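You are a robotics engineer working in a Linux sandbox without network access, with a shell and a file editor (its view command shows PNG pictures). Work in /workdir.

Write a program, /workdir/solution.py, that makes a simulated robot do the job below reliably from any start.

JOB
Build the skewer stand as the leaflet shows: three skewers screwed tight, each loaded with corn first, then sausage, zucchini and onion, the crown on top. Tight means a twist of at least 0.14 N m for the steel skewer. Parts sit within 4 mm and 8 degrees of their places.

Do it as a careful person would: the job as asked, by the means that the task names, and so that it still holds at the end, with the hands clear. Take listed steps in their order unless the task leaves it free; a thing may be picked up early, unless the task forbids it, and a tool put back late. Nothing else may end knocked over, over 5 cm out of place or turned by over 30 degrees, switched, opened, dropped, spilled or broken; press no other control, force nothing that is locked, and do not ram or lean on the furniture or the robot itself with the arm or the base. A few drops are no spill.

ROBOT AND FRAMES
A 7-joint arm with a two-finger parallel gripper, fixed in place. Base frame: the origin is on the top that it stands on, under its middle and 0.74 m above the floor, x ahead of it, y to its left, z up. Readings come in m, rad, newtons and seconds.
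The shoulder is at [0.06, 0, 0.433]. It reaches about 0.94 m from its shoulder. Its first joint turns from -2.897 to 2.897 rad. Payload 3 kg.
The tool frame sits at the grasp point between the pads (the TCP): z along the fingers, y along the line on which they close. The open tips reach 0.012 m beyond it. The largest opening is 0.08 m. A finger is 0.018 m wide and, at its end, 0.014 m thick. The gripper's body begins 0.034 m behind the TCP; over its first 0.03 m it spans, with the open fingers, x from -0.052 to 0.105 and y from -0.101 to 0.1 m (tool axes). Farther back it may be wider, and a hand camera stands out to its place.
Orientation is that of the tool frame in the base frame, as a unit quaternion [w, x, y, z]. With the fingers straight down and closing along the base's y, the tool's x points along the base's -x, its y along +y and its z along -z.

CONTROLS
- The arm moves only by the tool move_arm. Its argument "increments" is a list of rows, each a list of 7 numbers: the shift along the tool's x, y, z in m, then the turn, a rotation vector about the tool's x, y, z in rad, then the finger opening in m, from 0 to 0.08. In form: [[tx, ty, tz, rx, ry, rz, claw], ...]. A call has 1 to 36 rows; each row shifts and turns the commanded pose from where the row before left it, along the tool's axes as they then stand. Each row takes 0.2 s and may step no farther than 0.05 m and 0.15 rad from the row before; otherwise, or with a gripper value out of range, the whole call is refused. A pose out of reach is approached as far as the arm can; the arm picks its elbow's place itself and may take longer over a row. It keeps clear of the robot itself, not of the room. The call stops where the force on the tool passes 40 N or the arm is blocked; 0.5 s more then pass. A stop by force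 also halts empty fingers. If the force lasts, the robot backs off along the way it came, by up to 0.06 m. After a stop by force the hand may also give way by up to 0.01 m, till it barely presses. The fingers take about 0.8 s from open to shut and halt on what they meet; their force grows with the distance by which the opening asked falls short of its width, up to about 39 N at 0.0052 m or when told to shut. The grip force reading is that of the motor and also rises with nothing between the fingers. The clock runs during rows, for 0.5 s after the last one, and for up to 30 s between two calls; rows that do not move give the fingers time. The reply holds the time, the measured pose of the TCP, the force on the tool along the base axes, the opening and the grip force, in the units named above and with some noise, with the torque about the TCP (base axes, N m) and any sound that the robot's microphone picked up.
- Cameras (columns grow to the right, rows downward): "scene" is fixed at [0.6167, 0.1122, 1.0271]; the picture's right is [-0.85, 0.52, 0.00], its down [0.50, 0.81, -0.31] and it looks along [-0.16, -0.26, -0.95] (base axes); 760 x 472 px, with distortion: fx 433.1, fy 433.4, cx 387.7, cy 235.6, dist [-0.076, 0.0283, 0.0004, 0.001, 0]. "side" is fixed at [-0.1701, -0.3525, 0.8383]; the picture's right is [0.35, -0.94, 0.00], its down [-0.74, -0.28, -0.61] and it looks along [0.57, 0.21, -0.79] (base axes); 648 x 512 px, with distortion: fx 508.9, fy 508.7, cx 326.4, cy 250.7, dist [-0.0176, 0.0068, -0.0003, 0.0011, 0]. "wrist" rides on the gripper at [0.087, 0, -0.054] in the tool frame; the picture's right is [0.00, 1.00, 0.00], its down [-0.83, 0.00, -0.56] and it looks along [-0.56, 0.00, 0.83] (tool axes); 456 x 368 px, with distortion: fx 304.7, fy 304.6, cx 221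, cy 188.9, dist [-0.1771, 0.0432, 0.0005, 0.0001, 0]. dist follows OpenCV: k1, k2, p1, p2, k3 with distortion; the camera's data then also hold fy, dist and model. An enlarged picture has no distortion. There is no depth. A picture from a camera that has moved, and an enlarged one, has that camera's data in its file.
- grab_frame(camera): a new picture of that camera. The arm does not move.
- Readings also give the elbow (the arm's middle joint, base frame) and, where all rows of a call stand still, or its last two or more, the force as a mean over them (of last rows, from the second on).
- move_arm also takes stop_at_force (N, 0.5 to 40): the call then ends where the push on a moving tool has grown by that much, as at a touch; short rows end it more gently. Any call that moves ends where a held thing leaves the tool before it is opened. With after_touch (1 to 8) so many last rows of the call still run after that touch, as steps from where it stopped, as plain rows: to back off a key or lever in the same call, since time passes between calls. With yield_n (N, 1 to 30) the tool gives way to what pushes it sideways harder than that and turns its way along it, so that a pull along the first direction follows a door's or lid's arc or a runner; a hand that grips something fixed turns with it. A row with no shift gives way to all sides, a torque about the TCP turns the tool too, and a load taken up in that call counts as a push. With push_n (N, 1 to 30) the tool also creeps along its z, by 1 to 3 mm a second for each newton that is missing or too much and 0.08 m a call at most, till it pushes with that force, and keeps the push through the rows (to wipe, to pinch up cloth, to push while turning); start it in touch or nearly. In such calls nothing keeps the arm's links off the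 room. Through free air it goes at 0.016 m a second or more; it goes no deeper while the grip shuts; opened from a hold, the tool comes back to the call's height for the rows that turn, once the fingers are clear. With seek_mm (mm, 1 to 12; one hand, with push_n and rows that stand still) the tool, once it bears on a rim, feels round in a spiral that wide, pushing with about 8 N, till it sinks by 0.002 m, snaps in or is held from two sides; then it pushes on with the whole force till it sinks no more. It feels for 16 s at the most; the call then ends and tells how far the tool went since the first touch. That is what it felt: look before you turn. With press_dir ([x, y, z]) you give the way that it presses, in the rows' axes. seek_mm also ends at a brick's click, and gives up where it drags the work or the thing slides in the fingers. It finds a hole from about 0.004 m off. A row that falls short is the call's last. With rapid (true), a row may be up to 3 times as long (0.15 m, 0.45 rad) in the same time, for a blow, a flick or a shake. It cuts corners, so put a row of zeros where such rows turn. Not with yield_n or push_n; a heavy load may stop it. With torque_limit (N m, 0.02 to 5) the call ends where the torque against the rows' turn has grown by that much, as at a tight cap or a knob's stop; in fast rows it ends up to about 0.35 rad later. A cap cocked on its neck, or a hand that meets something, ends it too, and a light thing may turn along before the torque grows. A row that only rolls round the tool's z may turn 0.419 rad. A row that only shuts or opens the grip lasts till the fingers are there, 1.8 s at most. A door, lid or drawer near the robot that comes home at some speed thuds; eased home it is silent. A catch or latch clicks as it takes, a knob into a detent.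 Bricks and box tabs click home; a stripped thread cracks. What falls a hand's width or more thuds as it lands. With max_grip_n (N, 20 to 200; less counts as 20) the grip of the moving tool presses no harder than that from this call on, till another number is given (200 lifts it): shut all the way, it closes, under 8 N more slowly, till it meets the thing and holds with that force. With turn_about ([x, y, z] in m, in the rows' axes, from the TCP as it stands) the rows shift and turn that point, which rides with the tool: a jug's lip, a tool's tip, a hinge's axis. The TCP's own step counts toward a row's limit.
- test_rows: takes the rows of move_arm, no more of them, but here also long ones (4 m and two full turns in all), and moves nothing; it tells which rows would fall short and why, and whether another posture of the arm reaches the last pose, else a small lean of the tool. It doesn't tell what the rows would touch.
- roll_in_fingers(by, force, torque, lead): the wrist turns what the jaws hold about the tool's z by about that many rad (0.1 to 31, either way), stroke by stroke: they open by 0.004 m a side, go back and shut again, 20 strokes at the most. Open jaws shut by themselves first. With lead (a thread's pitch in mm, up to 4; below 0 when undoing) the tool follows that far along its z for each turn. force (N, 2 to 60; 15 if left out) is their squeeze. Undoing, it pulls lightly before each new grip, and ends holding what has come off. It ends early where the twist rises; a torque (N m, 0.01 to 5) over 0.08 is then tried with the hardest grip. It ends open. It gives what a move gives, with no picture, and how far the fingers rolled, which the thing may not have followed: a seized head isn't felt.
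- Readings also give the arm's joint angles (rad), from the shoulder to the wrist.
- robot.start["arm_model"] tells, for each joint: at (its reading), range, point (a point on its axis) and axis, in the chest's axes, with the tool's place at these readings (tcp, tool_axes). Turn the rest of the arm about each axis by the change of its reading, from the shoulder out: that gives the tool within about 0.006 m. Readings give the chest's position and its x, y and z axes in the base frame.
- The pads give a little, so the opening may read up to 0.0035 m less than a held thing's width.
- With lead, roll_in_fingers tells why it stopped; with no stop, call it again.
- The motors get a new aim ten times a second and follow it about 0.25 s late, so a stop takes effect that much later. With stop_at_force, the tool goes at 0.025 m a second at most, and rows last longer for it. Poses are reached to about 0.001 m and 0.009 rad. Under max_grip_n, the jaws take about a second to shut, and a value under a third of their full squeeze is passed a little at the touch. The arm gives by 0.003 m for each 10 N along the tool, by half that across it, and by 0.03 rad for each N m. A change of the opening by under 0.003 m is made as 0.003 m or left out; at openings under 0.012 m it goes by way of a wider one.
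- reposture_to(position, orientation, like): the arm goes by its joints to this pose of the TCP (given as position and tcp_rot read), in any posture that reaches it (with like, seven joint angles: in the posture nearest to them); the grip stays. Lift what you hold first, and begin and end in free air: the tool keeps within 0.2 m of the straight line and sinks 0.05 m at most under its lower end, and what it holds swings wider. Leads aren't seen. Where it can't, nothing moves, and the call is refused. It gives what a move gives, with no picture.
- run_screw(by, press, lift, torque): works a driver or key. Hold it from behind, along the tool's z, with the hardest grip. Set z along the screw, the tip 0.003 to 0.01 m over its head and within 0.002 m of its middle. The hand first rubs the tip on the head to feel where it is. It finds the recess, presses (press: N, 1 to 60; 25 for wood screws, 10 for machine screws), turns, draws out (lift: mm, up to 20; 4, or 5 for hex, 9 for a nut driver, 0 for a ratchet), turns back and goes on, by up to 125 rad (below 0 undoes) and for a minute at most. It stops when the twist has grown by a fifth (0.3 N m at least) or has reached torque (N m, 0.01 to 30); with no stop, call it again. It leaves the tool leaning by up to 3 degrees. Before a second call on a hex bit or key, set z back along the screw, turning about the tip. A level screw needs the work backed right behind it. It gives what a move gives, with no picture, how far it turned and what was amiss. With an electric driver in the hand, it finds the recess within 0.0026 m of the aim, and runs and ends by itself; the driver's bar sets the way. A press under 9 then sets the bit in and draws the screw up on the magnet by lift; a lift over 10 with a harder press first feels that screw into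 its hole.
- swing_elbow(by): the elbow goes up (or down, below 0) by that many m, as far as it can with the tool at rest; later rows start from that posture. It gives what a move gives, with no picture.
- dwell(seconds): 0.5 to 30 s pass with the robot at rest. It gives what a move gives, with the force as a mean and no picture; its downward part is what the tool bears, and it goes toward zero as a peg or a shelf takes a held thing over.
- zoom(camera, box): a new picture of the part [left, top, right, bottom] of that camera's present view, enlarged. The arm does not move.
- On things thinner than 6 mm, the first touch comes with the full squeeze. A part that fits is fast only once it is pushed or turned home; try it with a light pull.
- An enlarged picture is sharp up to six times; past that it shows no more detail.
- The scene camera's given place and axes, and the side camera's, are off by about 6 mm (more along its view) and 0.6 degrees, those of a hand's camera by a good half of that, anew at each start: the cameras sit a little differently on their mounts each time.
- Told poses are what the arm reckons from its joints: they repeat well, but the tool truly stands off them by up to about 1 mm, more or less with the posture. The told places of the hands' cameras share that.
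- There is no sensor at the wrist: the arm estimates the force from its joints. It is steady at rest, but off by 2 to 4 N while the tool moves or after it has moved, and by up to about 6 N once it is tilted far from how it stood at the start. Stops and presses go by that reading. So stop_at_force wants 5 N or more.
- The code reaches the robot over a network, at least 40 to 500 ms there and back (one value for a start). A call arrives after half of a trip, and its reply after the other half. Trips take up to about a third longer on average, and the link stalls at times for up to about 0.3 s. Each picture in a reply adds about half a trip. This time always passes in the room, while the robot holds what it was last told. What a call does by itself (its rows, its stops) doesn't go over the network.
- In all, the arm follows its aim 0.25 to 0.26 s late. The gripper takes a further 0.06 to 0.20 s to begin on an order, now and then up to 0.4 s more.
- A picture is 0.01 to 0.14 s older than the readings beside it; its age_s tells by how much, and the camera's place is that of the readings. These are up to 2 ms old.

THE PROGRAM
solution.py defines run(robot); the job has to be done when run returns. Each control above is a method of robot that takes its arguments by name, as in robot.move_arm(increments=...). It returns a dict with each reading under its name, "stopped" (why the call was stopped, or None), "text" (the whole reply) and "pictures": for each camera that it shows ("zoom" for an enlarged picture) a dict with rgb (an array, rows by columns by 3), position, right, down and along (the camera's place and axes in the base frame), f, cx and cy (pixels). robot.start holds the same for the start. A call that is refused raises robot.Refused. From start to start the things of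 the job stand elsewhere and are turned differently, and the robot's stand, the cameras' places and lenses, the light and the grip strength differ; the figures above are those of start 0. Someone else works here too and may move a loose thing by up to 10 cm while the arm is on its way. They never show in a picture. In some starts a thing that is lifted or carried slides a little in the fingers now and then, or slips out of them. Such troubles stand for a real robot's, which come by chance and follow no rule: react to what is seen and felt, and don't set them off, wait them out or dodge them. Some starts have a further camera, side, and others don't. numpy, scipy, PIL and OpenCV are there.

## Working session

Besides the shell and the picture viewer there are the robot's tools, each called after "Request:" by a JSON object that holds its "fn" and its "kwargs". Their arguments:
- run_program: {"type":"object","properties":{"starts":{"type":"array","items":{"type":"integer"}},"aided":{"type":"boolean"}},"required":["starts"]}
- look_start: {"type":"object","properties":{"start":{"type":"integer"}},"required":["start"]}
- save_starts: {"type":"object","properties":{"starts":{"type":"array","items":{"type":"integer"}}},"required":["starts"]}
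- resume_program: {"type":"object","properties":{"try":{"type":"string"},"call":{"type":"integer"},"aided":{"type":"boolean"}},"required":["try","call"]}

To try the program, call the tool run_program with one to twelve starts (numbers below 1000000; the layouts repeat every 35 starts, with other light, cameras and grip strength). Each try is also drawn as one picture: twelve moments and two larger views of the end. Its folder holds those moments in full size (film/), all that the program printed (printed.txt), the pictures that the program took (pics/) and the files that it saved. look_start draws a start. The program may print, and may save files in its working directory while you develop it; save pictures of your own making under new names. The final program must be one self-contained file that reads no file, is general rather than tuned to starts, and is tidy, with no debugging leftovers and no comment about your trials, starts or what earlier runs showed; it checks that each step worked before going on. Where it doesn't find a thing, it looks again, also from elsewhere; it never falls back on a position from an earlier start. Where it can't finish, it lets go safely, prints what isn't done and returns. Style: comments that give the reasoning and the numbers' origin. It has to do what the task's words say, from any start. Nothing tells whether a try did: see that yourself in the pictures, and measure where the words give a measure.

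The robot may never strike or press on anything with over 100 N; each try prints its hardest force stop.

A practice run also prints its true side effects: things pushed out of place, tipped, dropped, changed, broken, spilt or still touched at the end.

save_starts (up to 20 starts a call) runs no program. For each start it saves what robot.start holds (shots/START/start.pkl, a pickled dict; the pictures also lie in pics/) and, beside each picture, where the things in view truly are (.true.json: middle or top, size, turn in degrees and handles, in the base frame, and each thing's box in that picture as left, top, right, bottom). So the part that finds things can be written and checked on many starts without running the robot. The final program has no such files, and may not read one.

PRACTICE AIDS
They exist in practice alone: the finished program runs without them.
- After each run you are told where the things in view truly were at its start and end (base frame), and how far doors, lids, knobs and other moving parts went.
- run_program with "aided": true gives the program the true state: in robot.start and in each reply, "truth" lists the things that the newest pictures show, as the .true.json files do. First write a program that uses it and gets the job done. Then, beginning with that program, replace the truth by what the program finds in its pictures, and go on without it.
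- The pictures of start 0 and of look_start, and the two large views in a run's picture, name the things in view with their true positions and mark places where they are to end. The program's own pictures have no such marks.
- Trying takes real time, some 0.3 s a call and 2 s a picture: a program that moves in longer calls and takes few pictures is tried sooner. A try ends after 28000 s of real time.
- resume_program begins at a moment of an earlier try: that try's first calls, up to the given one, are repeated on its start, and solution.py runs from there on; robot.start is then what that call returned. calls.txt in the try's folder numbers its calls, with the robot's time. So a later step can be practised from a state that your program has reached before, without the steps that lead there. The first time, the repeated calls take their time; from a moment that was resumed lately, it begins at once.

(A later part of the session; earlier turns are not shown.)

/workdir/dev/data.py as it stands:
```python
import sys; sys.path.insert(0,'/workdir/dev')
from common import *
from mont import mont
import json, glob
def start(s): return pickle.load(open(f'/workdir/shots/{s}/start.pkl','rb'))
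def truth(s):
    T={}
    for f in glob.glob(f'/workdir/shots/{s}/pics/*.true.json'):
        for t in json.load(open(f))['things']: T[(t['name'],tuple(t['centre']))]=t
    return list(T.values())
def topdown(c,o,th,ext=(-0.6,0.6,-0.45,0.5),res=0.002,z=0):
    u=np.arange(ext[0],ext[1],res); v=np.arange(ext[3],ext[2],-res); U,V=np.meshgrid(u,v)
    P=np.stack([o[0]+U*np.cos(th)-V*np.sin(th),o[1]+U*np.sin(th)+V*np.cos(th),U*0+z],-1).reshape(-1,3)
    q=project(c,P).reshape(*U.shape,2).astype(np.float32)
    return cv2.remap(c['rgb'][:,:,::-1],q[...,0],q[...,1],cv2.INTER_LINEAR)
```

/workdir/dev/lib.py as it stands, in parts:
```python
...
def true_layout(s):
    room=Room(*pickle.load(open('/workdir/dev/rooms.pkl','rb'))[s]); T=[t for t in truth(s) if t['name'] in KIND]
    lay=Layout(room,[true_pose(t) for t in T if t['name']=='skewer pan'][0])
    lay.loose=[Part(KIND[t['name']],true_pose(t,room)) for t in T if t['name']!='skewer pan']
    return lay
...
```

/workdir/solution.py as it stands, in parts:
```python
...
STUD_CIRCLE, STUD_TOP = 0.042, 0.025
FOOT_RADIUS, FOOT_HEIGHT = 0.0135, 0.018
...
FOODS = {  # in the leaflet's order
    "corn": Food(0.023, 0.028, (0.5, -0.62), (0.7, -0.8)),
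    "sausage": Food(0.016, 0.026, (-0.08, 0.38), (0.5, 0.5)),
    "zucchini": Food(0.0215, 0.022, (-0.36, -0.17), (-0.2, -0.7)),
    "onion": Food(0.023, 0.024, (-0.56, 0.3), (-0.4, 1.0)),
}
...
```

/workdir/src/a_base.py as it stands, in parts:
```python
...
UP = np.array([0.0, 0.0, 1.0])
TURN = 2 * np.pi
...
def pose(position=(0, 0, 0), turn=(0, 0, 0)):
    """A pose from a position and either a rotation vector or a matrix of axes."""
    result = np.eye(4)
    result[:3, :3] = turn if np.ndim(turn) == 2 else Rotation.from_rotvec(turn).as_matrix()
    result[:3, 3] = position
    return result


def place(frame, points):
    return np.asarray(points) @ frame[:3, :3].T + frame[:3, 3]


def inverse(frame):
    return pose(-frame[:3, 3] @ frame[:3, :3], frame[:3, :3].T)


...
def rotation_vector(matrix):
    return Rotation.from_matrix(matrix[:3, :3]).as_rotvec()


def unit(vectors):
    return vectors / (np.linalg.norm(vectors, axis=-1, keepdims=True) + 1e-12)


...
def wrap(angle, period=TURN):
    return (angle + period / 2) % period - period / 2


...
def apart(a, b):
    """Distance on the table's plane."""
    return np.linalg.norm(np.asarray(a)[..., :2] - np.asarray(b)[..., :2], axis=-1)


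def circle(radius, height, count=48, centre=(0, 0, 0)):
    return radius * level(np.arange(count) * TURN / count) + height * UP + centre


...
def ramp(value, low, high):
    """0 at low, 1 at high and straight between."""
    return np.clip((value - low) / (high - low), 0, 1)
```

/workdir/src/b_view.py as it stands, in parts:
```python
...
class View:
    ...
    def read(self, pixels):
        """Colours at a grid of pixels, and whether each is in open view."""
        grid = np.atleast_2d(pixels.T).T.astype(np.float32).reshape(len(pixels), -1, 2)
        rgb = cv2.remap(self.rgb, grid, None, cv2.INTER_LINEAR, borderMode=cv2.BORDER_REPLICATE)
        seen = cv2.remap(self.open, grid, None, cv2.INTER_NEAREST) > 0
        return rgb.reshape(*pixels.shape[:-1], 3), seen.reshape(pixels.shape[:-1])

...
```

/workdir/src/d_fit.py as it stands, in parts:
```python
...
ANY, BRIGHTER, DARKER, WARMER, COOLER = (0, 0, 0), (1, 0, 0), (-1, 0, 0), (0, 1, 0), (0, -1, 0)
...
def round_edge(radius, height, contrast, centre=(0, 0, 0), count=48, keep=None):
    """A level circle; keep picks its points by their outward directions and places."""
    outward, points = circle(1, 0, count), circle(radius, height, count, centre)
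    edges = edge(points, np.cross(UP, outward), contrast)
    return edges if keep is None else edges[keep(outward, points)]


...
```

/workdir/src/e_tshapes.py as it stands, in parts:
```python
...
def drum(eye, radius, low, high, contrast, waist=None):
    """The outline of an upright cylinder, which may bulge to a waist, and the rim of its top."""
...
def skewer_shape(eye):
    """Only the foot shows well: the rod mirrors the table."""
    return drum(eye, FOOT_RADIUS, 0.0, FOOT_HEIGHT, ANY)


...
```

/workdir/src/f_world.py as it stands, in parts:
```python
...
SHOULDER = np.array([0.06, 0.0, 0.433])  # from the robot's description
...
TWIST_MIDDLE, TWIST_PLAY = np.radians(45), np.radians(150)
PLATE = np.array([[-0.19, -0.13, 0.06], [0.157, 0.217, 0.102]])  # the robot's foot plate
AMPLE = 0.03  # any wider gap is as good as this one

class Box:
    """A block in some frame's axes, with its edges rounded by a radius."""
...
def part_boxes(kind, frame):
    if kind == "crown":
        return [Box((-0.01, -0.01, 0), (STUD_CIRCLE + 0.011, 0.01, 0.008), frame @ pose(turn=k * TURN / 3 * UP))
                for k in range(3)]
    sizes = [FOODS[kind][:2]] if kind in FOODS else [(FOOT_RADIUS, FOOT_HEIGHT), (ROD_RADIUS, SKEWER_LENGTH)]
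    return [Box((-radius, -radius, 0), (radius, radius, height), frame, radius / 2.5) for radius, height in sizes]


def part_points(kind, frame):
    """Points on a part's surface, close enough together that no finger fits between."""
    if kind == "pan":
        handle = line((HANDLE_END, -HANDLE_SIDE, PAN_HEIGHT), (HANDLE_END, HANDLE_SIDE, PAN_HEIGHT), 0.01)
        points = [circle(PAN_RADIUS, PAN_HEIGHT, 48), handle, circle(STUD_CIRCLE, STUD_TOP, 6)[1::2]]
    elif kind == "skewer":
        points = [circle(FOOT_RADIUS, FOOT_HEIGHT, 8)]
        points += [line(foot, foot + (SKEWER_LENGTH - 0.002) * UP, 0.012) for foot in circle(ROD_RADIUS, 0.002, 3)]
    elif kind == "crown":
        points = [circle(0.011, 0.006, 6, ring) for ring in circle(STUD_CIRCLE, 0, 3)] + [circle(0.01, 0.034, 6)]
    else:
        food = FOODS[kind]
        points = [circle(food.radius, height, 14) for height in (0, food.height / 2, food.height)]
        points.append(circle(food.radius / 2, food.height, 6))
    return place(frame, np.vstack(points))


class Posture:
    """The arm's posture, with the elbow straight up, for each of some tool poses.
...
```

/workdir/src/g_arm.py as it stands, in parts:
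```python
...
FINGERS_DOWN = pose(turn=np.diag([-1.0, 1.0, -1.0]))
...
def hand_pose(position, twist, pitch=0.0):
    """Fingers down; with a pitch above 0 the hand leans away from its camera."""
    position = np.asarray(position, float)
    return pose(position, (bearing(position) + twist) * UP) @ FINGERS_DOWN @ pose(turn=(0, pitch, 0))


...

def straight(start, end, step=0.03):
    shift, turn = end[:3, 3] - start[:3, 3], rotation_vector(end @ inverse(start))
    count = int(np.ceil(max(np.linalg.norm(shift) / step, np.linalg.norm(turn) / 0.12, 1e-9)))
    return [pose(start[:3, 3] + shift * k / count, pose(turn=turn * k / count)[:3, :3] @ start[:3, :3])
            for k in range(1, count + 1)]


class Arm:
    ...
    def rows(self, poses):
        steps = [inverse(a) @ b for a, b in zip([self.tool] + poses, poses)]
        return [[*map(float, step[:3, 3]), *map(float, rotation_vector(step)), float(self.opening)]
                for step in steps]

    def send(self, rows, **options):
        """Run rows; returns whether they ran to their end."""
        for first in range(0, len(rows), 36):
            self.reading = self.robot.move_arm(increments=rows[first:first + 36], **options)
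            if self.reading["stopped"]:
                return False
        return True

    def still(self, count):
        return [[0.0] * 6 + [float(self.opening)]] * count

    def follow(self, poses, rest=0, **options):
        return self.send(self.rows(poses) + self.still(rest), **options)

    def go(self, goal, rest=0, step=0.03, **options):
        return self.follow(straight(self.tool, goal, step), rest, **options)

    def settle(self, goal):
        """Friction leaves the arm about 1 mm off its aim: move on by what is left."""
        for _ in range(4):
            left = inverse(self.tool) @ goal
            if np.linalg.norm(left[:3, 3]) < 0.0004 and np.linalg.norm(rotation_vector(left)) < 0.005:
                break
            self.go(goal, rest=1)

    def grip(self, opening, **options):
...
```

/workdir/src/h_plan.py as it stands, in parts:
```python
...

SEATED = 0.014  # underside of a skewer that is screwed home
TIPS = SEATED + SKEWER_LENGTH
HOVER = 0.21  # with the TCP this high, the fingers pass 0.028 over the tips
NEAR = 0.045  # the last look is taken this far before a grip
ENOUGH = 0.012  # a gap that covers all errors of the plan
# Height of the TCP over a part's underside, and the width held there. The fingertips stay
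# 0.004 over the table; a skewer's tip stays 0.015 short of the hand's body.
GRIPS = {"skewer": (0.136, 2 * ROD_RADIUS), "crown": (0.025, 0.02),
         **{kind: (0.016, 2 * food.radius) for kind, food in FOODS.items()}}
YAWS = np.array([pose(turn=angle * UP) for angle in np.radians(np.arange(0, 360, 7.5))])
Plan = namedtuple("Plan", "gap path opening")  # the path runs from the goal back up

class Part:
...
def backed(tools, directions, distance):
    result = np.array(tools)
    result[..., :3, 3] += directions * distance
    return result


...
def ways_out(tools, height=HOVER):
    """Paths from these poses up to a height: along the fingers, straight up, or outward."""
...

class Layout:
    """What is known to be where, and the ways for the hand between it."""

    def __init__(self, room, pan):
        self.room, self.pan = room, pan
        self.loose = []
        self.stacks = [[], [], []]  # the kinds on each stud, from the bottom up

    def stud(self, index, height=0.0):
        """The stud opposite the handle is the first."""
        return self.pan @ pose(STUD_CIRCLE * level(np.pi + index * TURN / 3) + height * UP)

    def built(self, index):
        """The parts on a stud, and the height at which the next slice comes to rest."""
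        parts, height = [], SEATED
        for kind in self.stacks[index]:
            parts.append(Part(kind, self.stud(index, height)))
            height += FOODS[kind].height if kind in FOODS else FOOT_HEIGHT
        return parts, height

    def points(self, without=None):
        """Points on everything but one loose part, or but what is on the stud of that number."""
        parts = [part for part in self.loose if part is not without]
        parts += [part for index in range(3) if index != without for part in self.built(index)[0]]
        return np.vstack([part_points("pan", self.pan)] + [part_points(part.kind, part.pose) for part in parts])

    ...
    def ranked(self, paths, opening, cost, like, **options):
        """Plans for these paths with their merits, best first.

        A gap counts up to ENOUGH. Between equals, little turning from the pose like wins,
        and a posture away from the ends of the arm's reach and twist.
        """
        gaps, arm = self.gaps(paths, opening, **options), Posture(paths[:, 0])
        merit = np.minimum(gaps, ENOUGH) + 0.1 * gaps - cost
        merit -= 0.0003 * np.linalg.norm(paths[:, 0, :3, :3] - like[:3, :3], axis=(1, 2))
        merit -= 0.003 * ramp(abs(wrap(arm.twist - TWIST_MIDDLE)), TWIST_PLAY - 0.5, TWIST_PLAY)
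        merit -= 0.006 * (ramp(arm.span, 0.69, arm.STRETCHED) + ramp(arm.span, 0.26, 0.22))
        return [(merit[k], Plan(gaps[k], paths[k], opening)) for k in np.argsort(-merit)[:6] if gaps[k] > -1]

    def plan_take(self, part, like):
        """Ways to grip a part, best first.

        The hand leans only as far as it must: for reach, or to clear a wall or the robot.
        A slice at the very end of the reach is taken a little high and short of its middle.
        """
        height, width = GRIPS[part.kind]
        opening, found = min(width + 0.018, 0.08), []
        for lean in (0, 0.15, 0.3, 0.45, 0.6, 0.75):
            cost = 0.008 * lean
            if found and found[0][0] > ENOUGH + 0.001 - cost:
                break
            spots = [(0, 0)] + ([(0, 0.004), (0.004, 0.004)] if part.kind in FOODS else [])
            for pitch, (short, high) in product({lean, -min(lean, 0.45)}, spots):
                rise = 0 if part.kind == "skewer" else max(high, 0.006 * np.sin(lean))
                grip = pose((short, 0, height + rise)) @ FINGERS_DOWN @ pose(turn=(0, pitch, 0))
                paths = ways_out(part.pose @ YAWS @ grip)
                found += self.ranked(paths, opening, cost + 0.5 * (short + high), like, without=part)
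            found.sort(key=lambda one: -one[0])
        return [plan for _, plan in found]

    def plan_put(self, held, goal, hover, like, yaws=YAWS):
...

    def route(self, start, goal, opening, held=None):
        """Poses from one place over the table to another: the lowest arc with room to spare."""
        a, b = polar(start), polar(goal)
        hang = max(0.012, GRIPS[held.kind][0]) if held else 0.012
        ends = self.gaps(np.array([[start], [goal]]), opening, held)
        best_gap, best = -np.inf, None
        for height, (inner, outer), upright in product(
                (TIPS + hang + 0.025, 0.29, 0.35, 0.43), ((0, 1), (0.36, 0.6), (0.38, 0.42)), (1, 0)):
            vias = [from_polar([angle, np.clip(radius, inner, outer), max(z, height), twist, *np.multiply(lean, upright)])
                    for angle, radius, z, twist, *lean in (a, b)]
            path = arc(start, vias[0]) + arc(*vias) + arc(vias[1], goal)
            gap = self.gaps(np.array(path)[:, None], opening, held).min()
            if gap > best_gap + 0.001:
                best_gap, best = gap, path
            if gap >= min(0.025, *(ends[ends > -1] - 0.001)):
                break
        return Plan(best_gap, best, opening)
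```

View /workdir/pics/v.png

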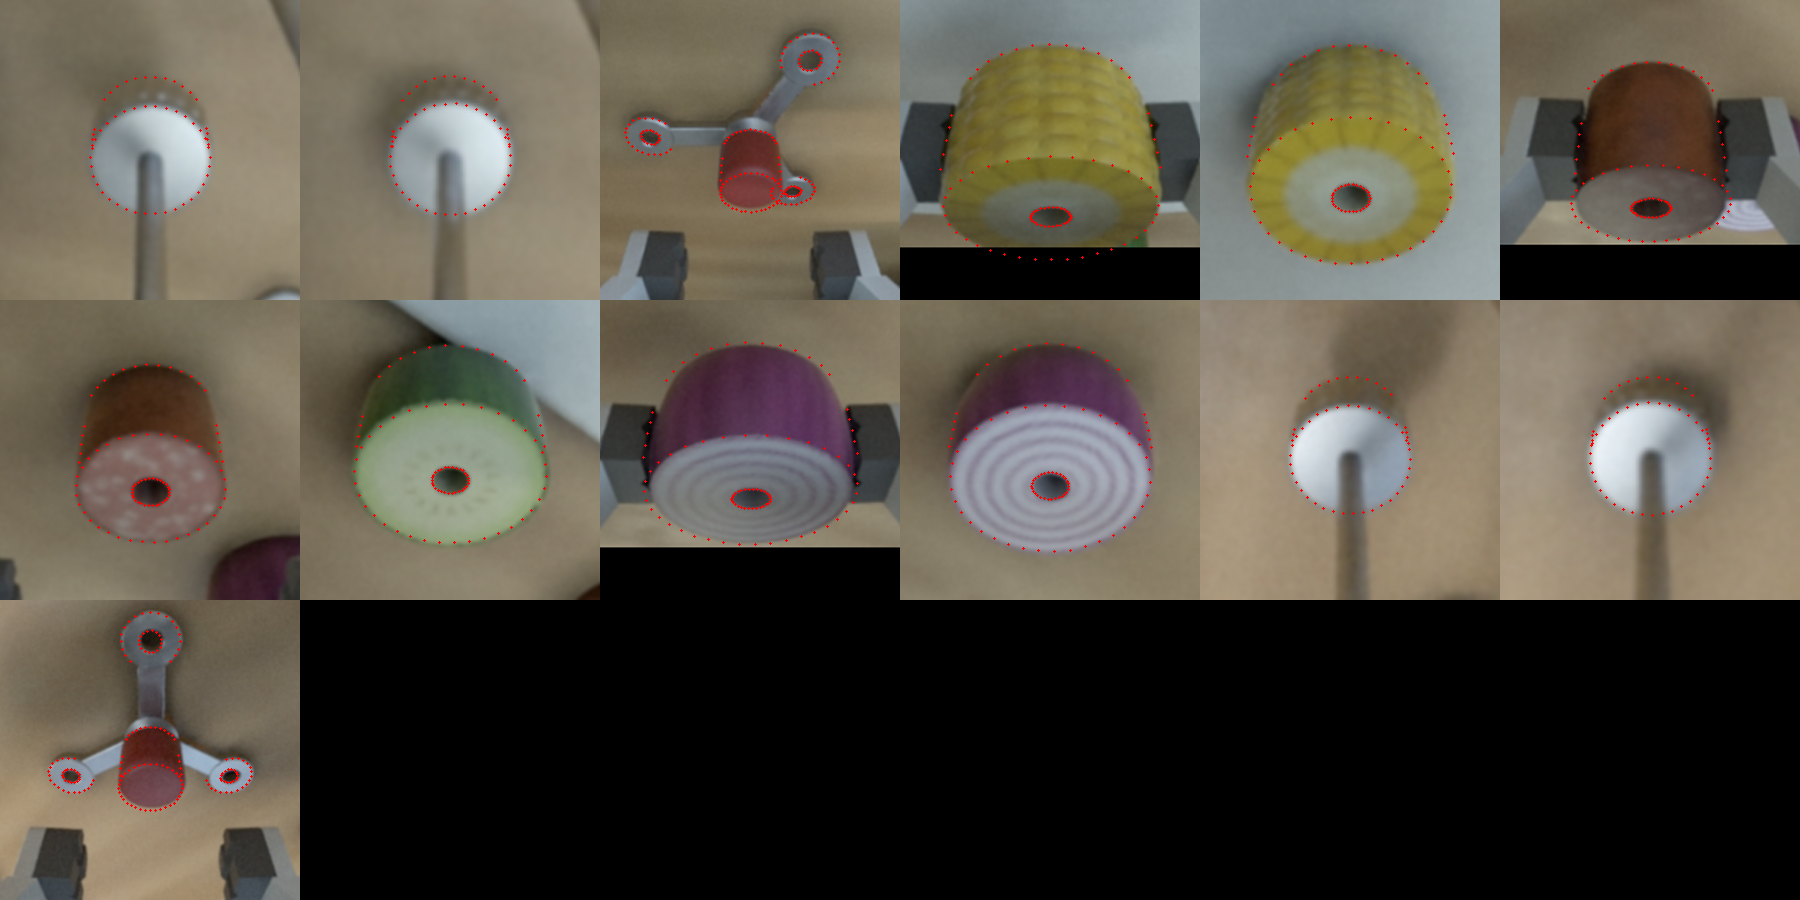

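```bash
cd /workdir; export OMP_NUM_THREADS=1
python3 - <<'E'
p='src/e_tshapes.py'; s=open(p).read()
s=s.replace('''    """Only the foot shows well: the rod mirrors the table."""
    return drum(eye, FOOT_RADIUS, 0.0, FOOT_HEIGHT, ANY)''','''    """Only the top of the foot shows well: its side and the rod mirror the table."""
    return round_edge(FOOT_RADIUS, FOOT_HEIGHT, ANY)''')
open(p,'w').write(s)

p='src/f_world.py'; s=open(p).read()
s=s.replace('''        return [Box((-0.01, -0.01, 0), (STUD_CIRCLE + 0.011, 0.01, 0.008), frame @ pose(turn=k * TURN / 3 * UP))
                for k in range(3)]''','''        return [Box((-0.01, -0.01, 0), (STUD_CIRCLE + RING_RADIUS, 0.01, 0.008), frame @ third) for third in THIRDS]''')
s=s.replace('''        points = [circle(0.011, 0.006, 6, ring) for ring in circle(STUD_CIRCLE, 0, 3)] + [circle(0.01, 0.034, 6)]''','''        points = [circle(RING_RADIUS, RING_HEIGHT, 6, ring) for ring in circle(STUD_CIRCLE, 0, 3)]
        points.append(circle(KNOB_RADIUS, KNOB_TOP, 6))''')
s=s.replace('''AMPLE = 0.03''','''THIRDS = np.array([pose(turn=k * TURN / 3 * UP) for k in range(3)])
AMPLE = 0.03''')
open(p,'w').write(s)

p='src/g_arm.py'; s=open(p).read()
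s=s.replace('''def straight(start, end, step=0.03):''','''def straight(start, end, step=0.04):''')
s=s.replace("np.linalg.norm(turn) / 0.12, 1e-9","np.linalg.norm(turn) / 0.14, 1e-9")
s=s.replace('''    def follow(self, poses, rest=0, **options):
        return self.send(self.rows(poses) + self.still(rest), **options)

    def go(self, goal, rest=0, step=0.03, **options):
        return self.follow(straight(self.tool, goal, step), rest, **options)

    def settle(self, goal):
        """Friction leaves the arm about 1 mm off its aim: move on by what is left."""
        for _ in range(4):
            left = inverse(self.tool) @ goal
            if np.linalg.norm(left[:3, 3]) < 0.0004 and np.linalg.norm(rotation_vector(left)) < 0.005:
                break
            self.go(goal, rest=1)
''','''    def follow(self, poses, rest=0, **options):
        """Go through these poses in steps that a row allows, then stand for some rows."""
        steps = [step for a, b in zip([self.tool, *poses], poses) for step in straight(a, b)]
        return self.send(self.rows(steps) + self.still(rest), **options)

    def settle(self, goal, point=(0, 0, 0)):
        """Friction leaves the arm about 1 mm off its aim: move on till this point of the tool is there."""
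        for _ in range(5):
            off = np.linalg.norm(place(self.tool, point) - place(goal, point))
            if off < 0.0003 and np.linalg.norm(rotation_vector(inverse(self.tool) @ goal)) < 0.005:
                break
            self.follow([goal], rest=1)
''')
s=s.replace("zip([self.tool] + poses, poses)]\n        return [[*map","zip([self.tool, *poses], poses)]\n        return [[*map")
open(p,'w').write(s)

p='src/h_plan.py'; s=open(p).read()
a=s.index('    def plan_take(self'); b=s.index('    def route(self')
s=s[:a]+'''    def plan_take(self, part, like, suits):
        """Ways to grip a part, best first; suits tells whether a held part can be put on so.

        The hand leans only as far as it must: for reach, or to clear a wall or the robot.
        A slice at the very end of the reach is taken a little high and short of its middle.
        """
        height, width = GRIPS[part.kind]
        opening, found = min(width + 0.018, 0.08), []
        # On the skewers the fingers must stand between the crown's arms.
        yaws = YAWS[::8] if part.kind == "crown" else YAWS
        for lean in (0, 0.15, 0.3, 0.45, 0.6, 0.75):
            if found and found[0][0] > ENOUGH + 0.001 - 0.008 * lean:
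                break
            spots = [(0, 0)] + ([(0, 0.004), (0.004, 0.004)] if part.kind in FOODS else [])
            for pitch, (short, high) in product({lean, -min(lean, 0.45)}, spots):
                rise = 0 if part.kind == "skewer" else max(high, 0.006 * np.sin(lean))
                grip = pose((short, 0, height + rise)) @ FINGERS_DOWN @ pose(turn=(0, pitch, 0))
                cost = 0.008 * lean + 0.5 * (short + high) + REGRIP * (not suits(Part(part.kind, inverse(grip))))
                found += self.ranked(ways_out(part.pose @ yaws @ grip), opening, cost, like, without=part)
            found.sort(key=lambda one: -one[0])
        return [plan for _, plan in found if plan.gap > LEAST]

    def plan_put(self, held, goal, entry, like, **options):
        """Ways to lower a held part straight down to a goal, from just over the height entry."""
        tools = goal @ (THIRDS if held.kind == "crown" else YAWS) @ inverse(held.pose)
        paths = descents(tools, entry + ABOVE - goal[2, 3])
        found = self.ranked(paths, GRIPS[held.kind][1] + RELEASE, 0, like, **options)
        return [plan for _, plan in found if plan.gap > LEAST]

    def plan_load(self, held, index, like):
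        """Ways to thread a slice on a skewer, till the tip is 0.01 short of the hand's body, or the crown on all."""
        if held.kind == "crown":
            return self.plan_put(held, self.pan @ pose(self.built(0)[1] * UP, np.pi * UP), TIPS, like)
        depth = 0.024 + inverse(held.pose)[2, 3]
        return self.plan_put(held, self.stud(index, TIPS - depth), TIPS, like, without=index)

    def plan_turn(self, index, grip, drop, opening, sweeps):
        """Ways to come down by drop to a grip (in a stud's axes) and turn clockwise about the stud.

        Of the sweeps given (as steps of YAWS), a longer one wins if there is room for it.
        """
        paths = descents(self.stud(index) @ YAWS[::-1] @ grip, drop)
        gaps, arm = self.gaps(paths, opening, without=index), Posture(paths[:, 0])
        ease = np.minimum(gaps, ENOUGH) + 0.1 * gaps - strain(arm)
        found = []
        for sweep in sweeps:
            least_gap, least_ease = (np.min([np.roll(values, -k) for k in range(sweep + 1)], 0)
                                     for values in (gaps, ease))
            first, angle = least_ease.argmax(), sweep * TURN / len(YAWS)
            found.append((least_ease[first] + 0.003 * np.log(angle), Plan(least_gap[first], paths[first], opening, angle)))
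        return found

    def plan_strokes(self, held, index):
        """Ways to set a held skewer on its stud and spin it down by its rod, best first."""
        grip = pose(THREAD_START * UP) @ inverse(held.pose)
        return best_first(self.plan_turn(index, grip, STUD_TOP + ABOVE - THREAD_START, 0.02, range(4, 37, 4)))

    def plan_tighten(self, index):
        """Ways to grip a skewer's foot and turn it by up to 15 degrees, best first.

        The hand leans by 32 degrees, so that the rod passes in front of its body, and by 7
        degrees to either side, so that it passes beside the camera's stalk.
        """
        found = []
        for side in (-1, 1):
            turn = Rotation.align_vectors([UP, (1, 0, 0)], [unit(np.array([0.62, 0.14 * side, -1])), (1, 0, 0)],
                                          weights=[np.inf, 1])[0].as_matrix()
            grip = pose(0.025 * UP, turn) @ pose((-0.003, 0, -0.009))
            found += self.plan_turn(index, grip, HOVER - 0.025, 0.04, [2])
        return best_first(found)

'''+s[b:]
s=s.replace('''        merit -= 0.003 * ramp(abs(wrap(arm.twist - TWIST_MIDDLE)), TWIST_PLAY - 0.5, TWIST_PLAY)
        merit -= 0.006 * (ramp(arm.span, 0.69, arm.STRETCHED) + ramp(arm.span, 0.26, 0.22))
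''','')
s=s.replace('''        merit = np.minimum(gaps, ENOUGH) + 0.1 * gaps - cost
''','''        merit = np.minimum(gaps, ENOUGH) + 0.1 * gaps - cost - strain(arm)
''')
s=s.replace('''        A gap counts up to ENOUGH. Between equals, little turning from the pose like wins,
        and a posture away from the ends of the arm's reach and twist.
''','''        A gap counts up to ENOUGH. Between equals, little turning from the pose like wins.
''')
s=s.replace('''class Layout:''','''def descents(tools, drop):
    """Upright paths of this length that end in these poses."""
    return np.stack([backed(tools, UP, rise) for rise in np.linspace(0, drop, 2 + int(drop / 0.03))], 1)


def strain(arm):
    """What a posture near the ends of the arm's twist or reach costs, weighed as lost gap."""
    return (0.003 * ramp(abs(wrap(arm.twist - TWIST_MIDDLE)), TWIST_PLAY - 0.5, TWIST_PLAY)
            + 0.006 * (ramp(arm.span, 0.69, arm.STRETCHED) + ramp(arm.span, 0.26, 0.22)))


def best_first(found):
    return [plan for _, plan in sorted(found, key=lambda one: -one[0]) if plan.gap > LEAST]


class Layout:''')
s=s.replace('''            found.sort(key=lambda one: -one[0])
        return [plan for _, plan in found if plan.gap > LEAST]
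''','''        return best_first(found)
''').replace("if found and found[0][0] > ENOUGH + 0.001 - 0.008 * lean:","if any(merit > ENOUGH + 0.001 - 0.008 * lean for merit, _ in found):")
s=s.replace('''        found = self.ranked(paths, GRIPS[held.kind][1] + RELEASE, 0, like, **options)
        return [plan for _, plan in found if plan.gap > LEAST]
''','''        return best_first(self.ranked(paths, GRIPS[held.kind][1] + RELEASE, 0, like, **options))
''')
s=s.replace('''ENOUGH = 0.012  # a gap that covers all errors of the plan
''','''ABOVE = 0.006  # a held part is lined up this far over what it goes on
RELEASE = 0.012  # the fingers open this much wider than a part to let it go
ENOUGH, LEAST = 0.012, 0.002  # a gap that covers all errors of the plan, and the least that is tried
REGRIP = 0.008  # what it costs, weighed as lost gap, to set a part down and take it anew
''')
s=s.replace('''SEATED = 0.014  # underside of a skewer that is screwed home
''','''SEATED, THREAD_START = 0.014, 0.017  # underside of a skewer that is screwed home, or only set on
''')
s=s.replace('''Plan = namedtuple("Plan", "gap path opening")''','''Plan = namedtuple("Plan", "gap path opening sweep", defaults=[0.0])''')
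s=s.replace('"crown": (0.025, 0.02)','"crown": (0.025, 2 * KNOB_RADIUS)')
s=s.replace("if gap >= min(0.025, *(ends[ends > -1] - 0.001)):","if gap >= min([0.025, *(ends[ends > -1] - 0.001)]):")
open(p,'w').write(s)
E
cat > dev/t21.py <<'E'
from lib import *
import time
from itertools import permutations
for s in range(35):
    lay=true_layout(s); like=hand_pose((0.4,0,0.3),0); t0=time.time()
    loose=lay.loose; lay.loose=[p for p in loose if p.kind!='skewer']
    def tg(order):
        out=[]; lay.stacks=[[],[],[]]
        for i in order:
            p=lay.plan_tighten(i); out.append(p[0].gap if p else -1); lay.stacks[i]=['skewer']
        return out
    R={o:tg(o) for o in permutations(range(3))}; o=max(R,key=lambda o:min(R[o]))
    lay.loose=loose; withloose=tg(o); lay.stacks=[[],[],[]]
    lay.loose=[p for p in loose if p.kind!='skewer']
    st=[]
    for i in o:
        best=None
        for pitch in (0,0.15,0.3,0.45,0.6):
            p=lay.plan_strokes(Part('skewer',inverse(pose(0.136*UP)@FINGERS_DOWN@pose(turn=(0,pitch,0)))),i)
            if p: st.append('p%.2f g%d sw%.1f'%(pitch,p[0].gap*1e3,p[0].sweep)); break
        else: st.append('NONE')
        lay.stacks[i]=['skewer']
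    lay.stacks=[['skewer',*FOODS] for _ in range(3)]; cr=[]
    for pitch in (0,0.15,0.3,0.45):
        p=lay.plan_load(Part('crown',inverse(pose(0.025*UP)@FINGERS_DOWN@pose(turn=(0,pitch,0)))),None,like); cr.append(int(p[0].gap*1e3) if p else -1)
    print(s,'r',[round(float(apart(lay.stud(i)[:3,3],SHOULDER)),2) for i in o],'tight',(np.array(R[o])*1e3).astype(int),(np.array(withloose)*1e3).astype(int),st,'crown',cr,round(time.time()-t0,1))
E
cd dev; python3 t21.py
```

```text
0 r [0.3, 0.37, 0.35] tight [19 14 14] [19 10 14] ['p0.15 g30 sw2.1', 'p0.00 g16 sw4.2', 'p0.00 g16 sw4.2'] crown [8, 9, 7, 7] 1.1
1 r [0.37, 0.44, 0.4] tight [19 14 14] [19 14 14] ['p0.00 g30 sw4.2', 'p0.00 g16 sw4.2', 'p0.00 g16 sw4.2'] crown [8, 9, 7, 7] 1.1
2 r [0.33, 0.4, 0.39] tight [19 14 14] [19 14 14] ['p0.00 g30 sw4.2', 'p0.00 g16 sw4.2', 'p0.00 g16 sw4.2'] crown [8, 9, 7, 7] 1.1
3 r [0.35, 0.43, 0.4] tight [19 14 14] [19 14 14] ['p0.00 g30 sw4.2', 'p0.00 g16 sw4.2', 'p0.00 g16 sw4.2'] crown [8, 9, 7, 7] 1.2
4 r [0.29, 0.35, 0.35] tight [19 14 14] [19 13 14] ['p0.15 g30 sw2.1', 'p0.00 g16 sw4.2', 'p0.00 g16 sw4.2'] crown [8, 9, 7, 7] 1.2
5 r [0.25, 0.3, 0.32] tight [19 14 14] [19 10 14] ['p0.30 g30 sw0.5', 'p0.00 g16 sw4.2', 'p0.00 g16 sw4.2'] crown [-1, 9, 7, 7] 1.1
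6 r [0.36, 0.43, 0.39] tight [19 14 14] [19 14 14] ['p0.00 g30 sw4.2', 'p0.00 g16 sw4.2', 'p0.00 g16 sw4.2'] crown [8, 9, 7, 7] 1.2
7 r [0.37, 0.45, 0.42] tight [19 14 14] [19 14 14] ['p0.00 g30 sw4.2', 'p0.00 g16 sw4.2', 'p0.00 g16 sw4.2'] crown [8, 9, 7, 7] 1.3
8 r [0.37, 0.43, 0.43] tight [19 14 14] [19 14 14] ['p0.00 g30 sw4.2', 'p0.00 g16 sw4.2', 'p0.00 g16 sw4.2'] crown [8, 9, 7, 7] 1.2
9 r [0.38, 0.45, 0.42] tight [19 14 14] [19 14 14] ['p0.00 g30 sw4.2', 'p0.00 g16 sw4.2', 'p0.00 g16 sw4.2'] crown [8, 9, 7, 7] 1.3
10 r [0.37, 0.44, 0.42] tight [19 14 14] [19 14 14] ['p0.00 g30 sw4.2', 'p0.00 g16 sw4.2', 'p0.00 g16 sw4.2'] crown [8, 9, 7, 7] 1.3
11 r [0.4, 0.48, 0.45] tight [19 14 14] [19 14 14] ['p0.00 g30 sw4.2', 'p0.00 g16 sw4.2', 'p0.00 g16 sw4.2'] crown [8, 9, 7, 7] 1.3
12 r [0.38, 0.46, 0.43] tight [19 14 14] [19 14 14] ['p0.00 g30 sw4.2', 'p0.00 g16 sw4.2', 'p0.00 g16 sw4.2'] crown [8, 9, 7, 7] 1.3
13 r [0.35, 0.43, 0.4] tight [19 14 14] [19 14 14] ['p0.00 g30 sw4.2', 'p0.00 g16 sw4.2', 'p0.00 g16 sw4.2'] crown [8, 9, 7, 7] 1.2
14 r [0.42, 0.49, 0.49] tight [19 14 14] [19 14 14] ['p0.00 g30 sw4.2', 'p0.00 g16 sw4.2', 'p0.00 g16 sw4.2'] crown [8, 9, 7, 7] 1.3
15 r [0.28, 0.35, 0.31] tight [19 14 14] [19  9 14] ['p0.15 g30 sw1.6', 'p0.00 g16 sw4.2', 'p0.00 g16 sw4.2'] crown [8, 9, 7, 7] 1.2
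16 r [0.4, 0.47, 0.44] tight [19 14 14] [19 14 14] ['p0.00 g30 sw4.2', 'p0.00 g16 sw4.2', 'p0.00 g16 sw4.2'] crown [8, 9, 7, 7] 1.3
17 r [0.39, 0.46, 0.43] tight [19 14 14] [19 14 14] ['p0.00 g30 sw4.2', 'p0.00 g16 sw4.2', 'p0.00 g16 sw4.2'] crown [8, 9, 7, 7] 1.3
18 r [0.35, 0.42, 0.39] tight [19 14 10] [19 14 10] ['p0.00 g30 sw4.2', 'p0.00 g16 sw4.2', 'p0.00 g16 sw4.2'] crown [8, 9, 7, 7] 1.3
19 r [0.39, 0.46, 0.45] tight [19 14 14] [19 13 14] ['p0.00 g30 sw4.2', 'p0.00 g16 sw4.2', 'p0.00 g16 sw4.2'] crown [8, 9, 7, 7] 1.3
20 r [0.33, 0.4, 0.38] tight [19 14 14] [19 14 14] ['p0.00 g30 sw4.2', 'p0.00 g16 sw4.2', 'p0.00 g16 sw4.2'] crown [8, 9, 7, 7] 1.2
21 r [0.38, 0.46, 0.43] tight [19 14 14] [19 10 14] ['p0.00 g30 sw4.2', 'p0.00 g16 sw4.2', 'p0.00 g16 sw4.2'] crown [8, 9, 7, 7] 1.3
22 r [0.35, 0.42, 0.4] tight [19 14 14] [19 14 14] ['p0.00 g30 sw4.2', 'p0.00 g16 sw4.2', 'p0.00 g16 sw4.2'] crown [8, 9, 7, 7] 1.2
23 r [0.36, 0.44, 0.41] tight [19 14 14] [19 14 14] ['p0.00 g30 sw4.2', 'p0.00 g16 sw4.2', 'p0.00 g16 sw4.2'] crown [8, 9, 7, 7] 1.2
24 r [0.27, 0.35, 0.33] tight [19 14 14] [19 14 14] ['p0.15 g30 sw0.5', 'p0.00 g16 sw4.2', 'p0.00 g16 sw4.2'] crown [8, 9, 7, 7] 1.1
25 r [0.34, 0.4, 0.4] tight [19 14 14] [19 10 14] ['p0.00 g30 sw4.2', 'p0.00 g16 sw4.2', 'p0.00 g16 sw4.2'] crown [8, 9, 7, 7] 1.2
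26 r [0.38, 0.45, 0.44] tight [19 14 14] [19 14 14] ['p0.00 g30 sw4.2', 'p0.00 g16 sw4.2', 'p0.00 g16 sw4.2'] crown [8, 9, 7, 7] 1.3
27 r [0.39, 0.47, 0.44] tight [19 14 14] [19 14 14] ['p0.00 g30 sw4.2', 'p0.00 g16 sw4.2', 'p0.00 g16 sw4.2'] crown [8, 9, 7, 7] 1.3
28 r [0.33, 0.4, 0.36] tight [19 14 14] [19 14 14] ['p0.00 g30 sw4.2', 'p0.00 g16 sw4.2', 'p0.00 g16 sw4.2'] crown [8, 9, 7, 7] 1.2
29 r [0.35, 0.42, 0.39] tight [19 14 14] [19 14 14] ['p0.00 g30 sw4.2', 'p0.00 g16 sw4.2', 'p0.00 g16 sw4.2'] crown [8, 9, 7, 7] 1.2
30 r [0.42, 0.49, 0.46] tight [19 14 14] [19 14 14] ['p0.00 g30 sw4.2', 'p0.00 g16 sw4.2', 'p0.00 g16 sw4.2'] crown [8, 9, 7, 7] 1.3
31 r [0.38, 0.46, 0.43] tight [19 14 14] [19 14 14] ['p0.00 g30 sw4.2', 'p0.00 g16 sw4.2', 'p0.00 g16 sw4.2'] crown [8, 9, 7, 7] 1.2
32 r [0.35, 0.42, 0.39] tight [19 14 14] [19 14 14] ['p0.00 g30 sw4.2', 'p0.00 g16 sw4.2', 'p0.00 g16 sw4.2'] crown [8, 9, 7, 7] 1.2
33 r [0.32, 0.39, 0.38] tight [19 14 14] [19 14 14] ['p0.00 g30 sw4.2', 'p0.00 g16 sw4.2', 'p0.00 g16 sw4.2'] crown [8, 9, 7, 7] 1.2
34 r [0.27, 0.29, 0.34] tight [19 14 14] [19 14 14] ['p0.30 g30 sw1.6', 'p0.15 g14 sw2.1', 'p0.00 g16 sw4.2'] crown [-1, 9, 7, 7] 1.1
```

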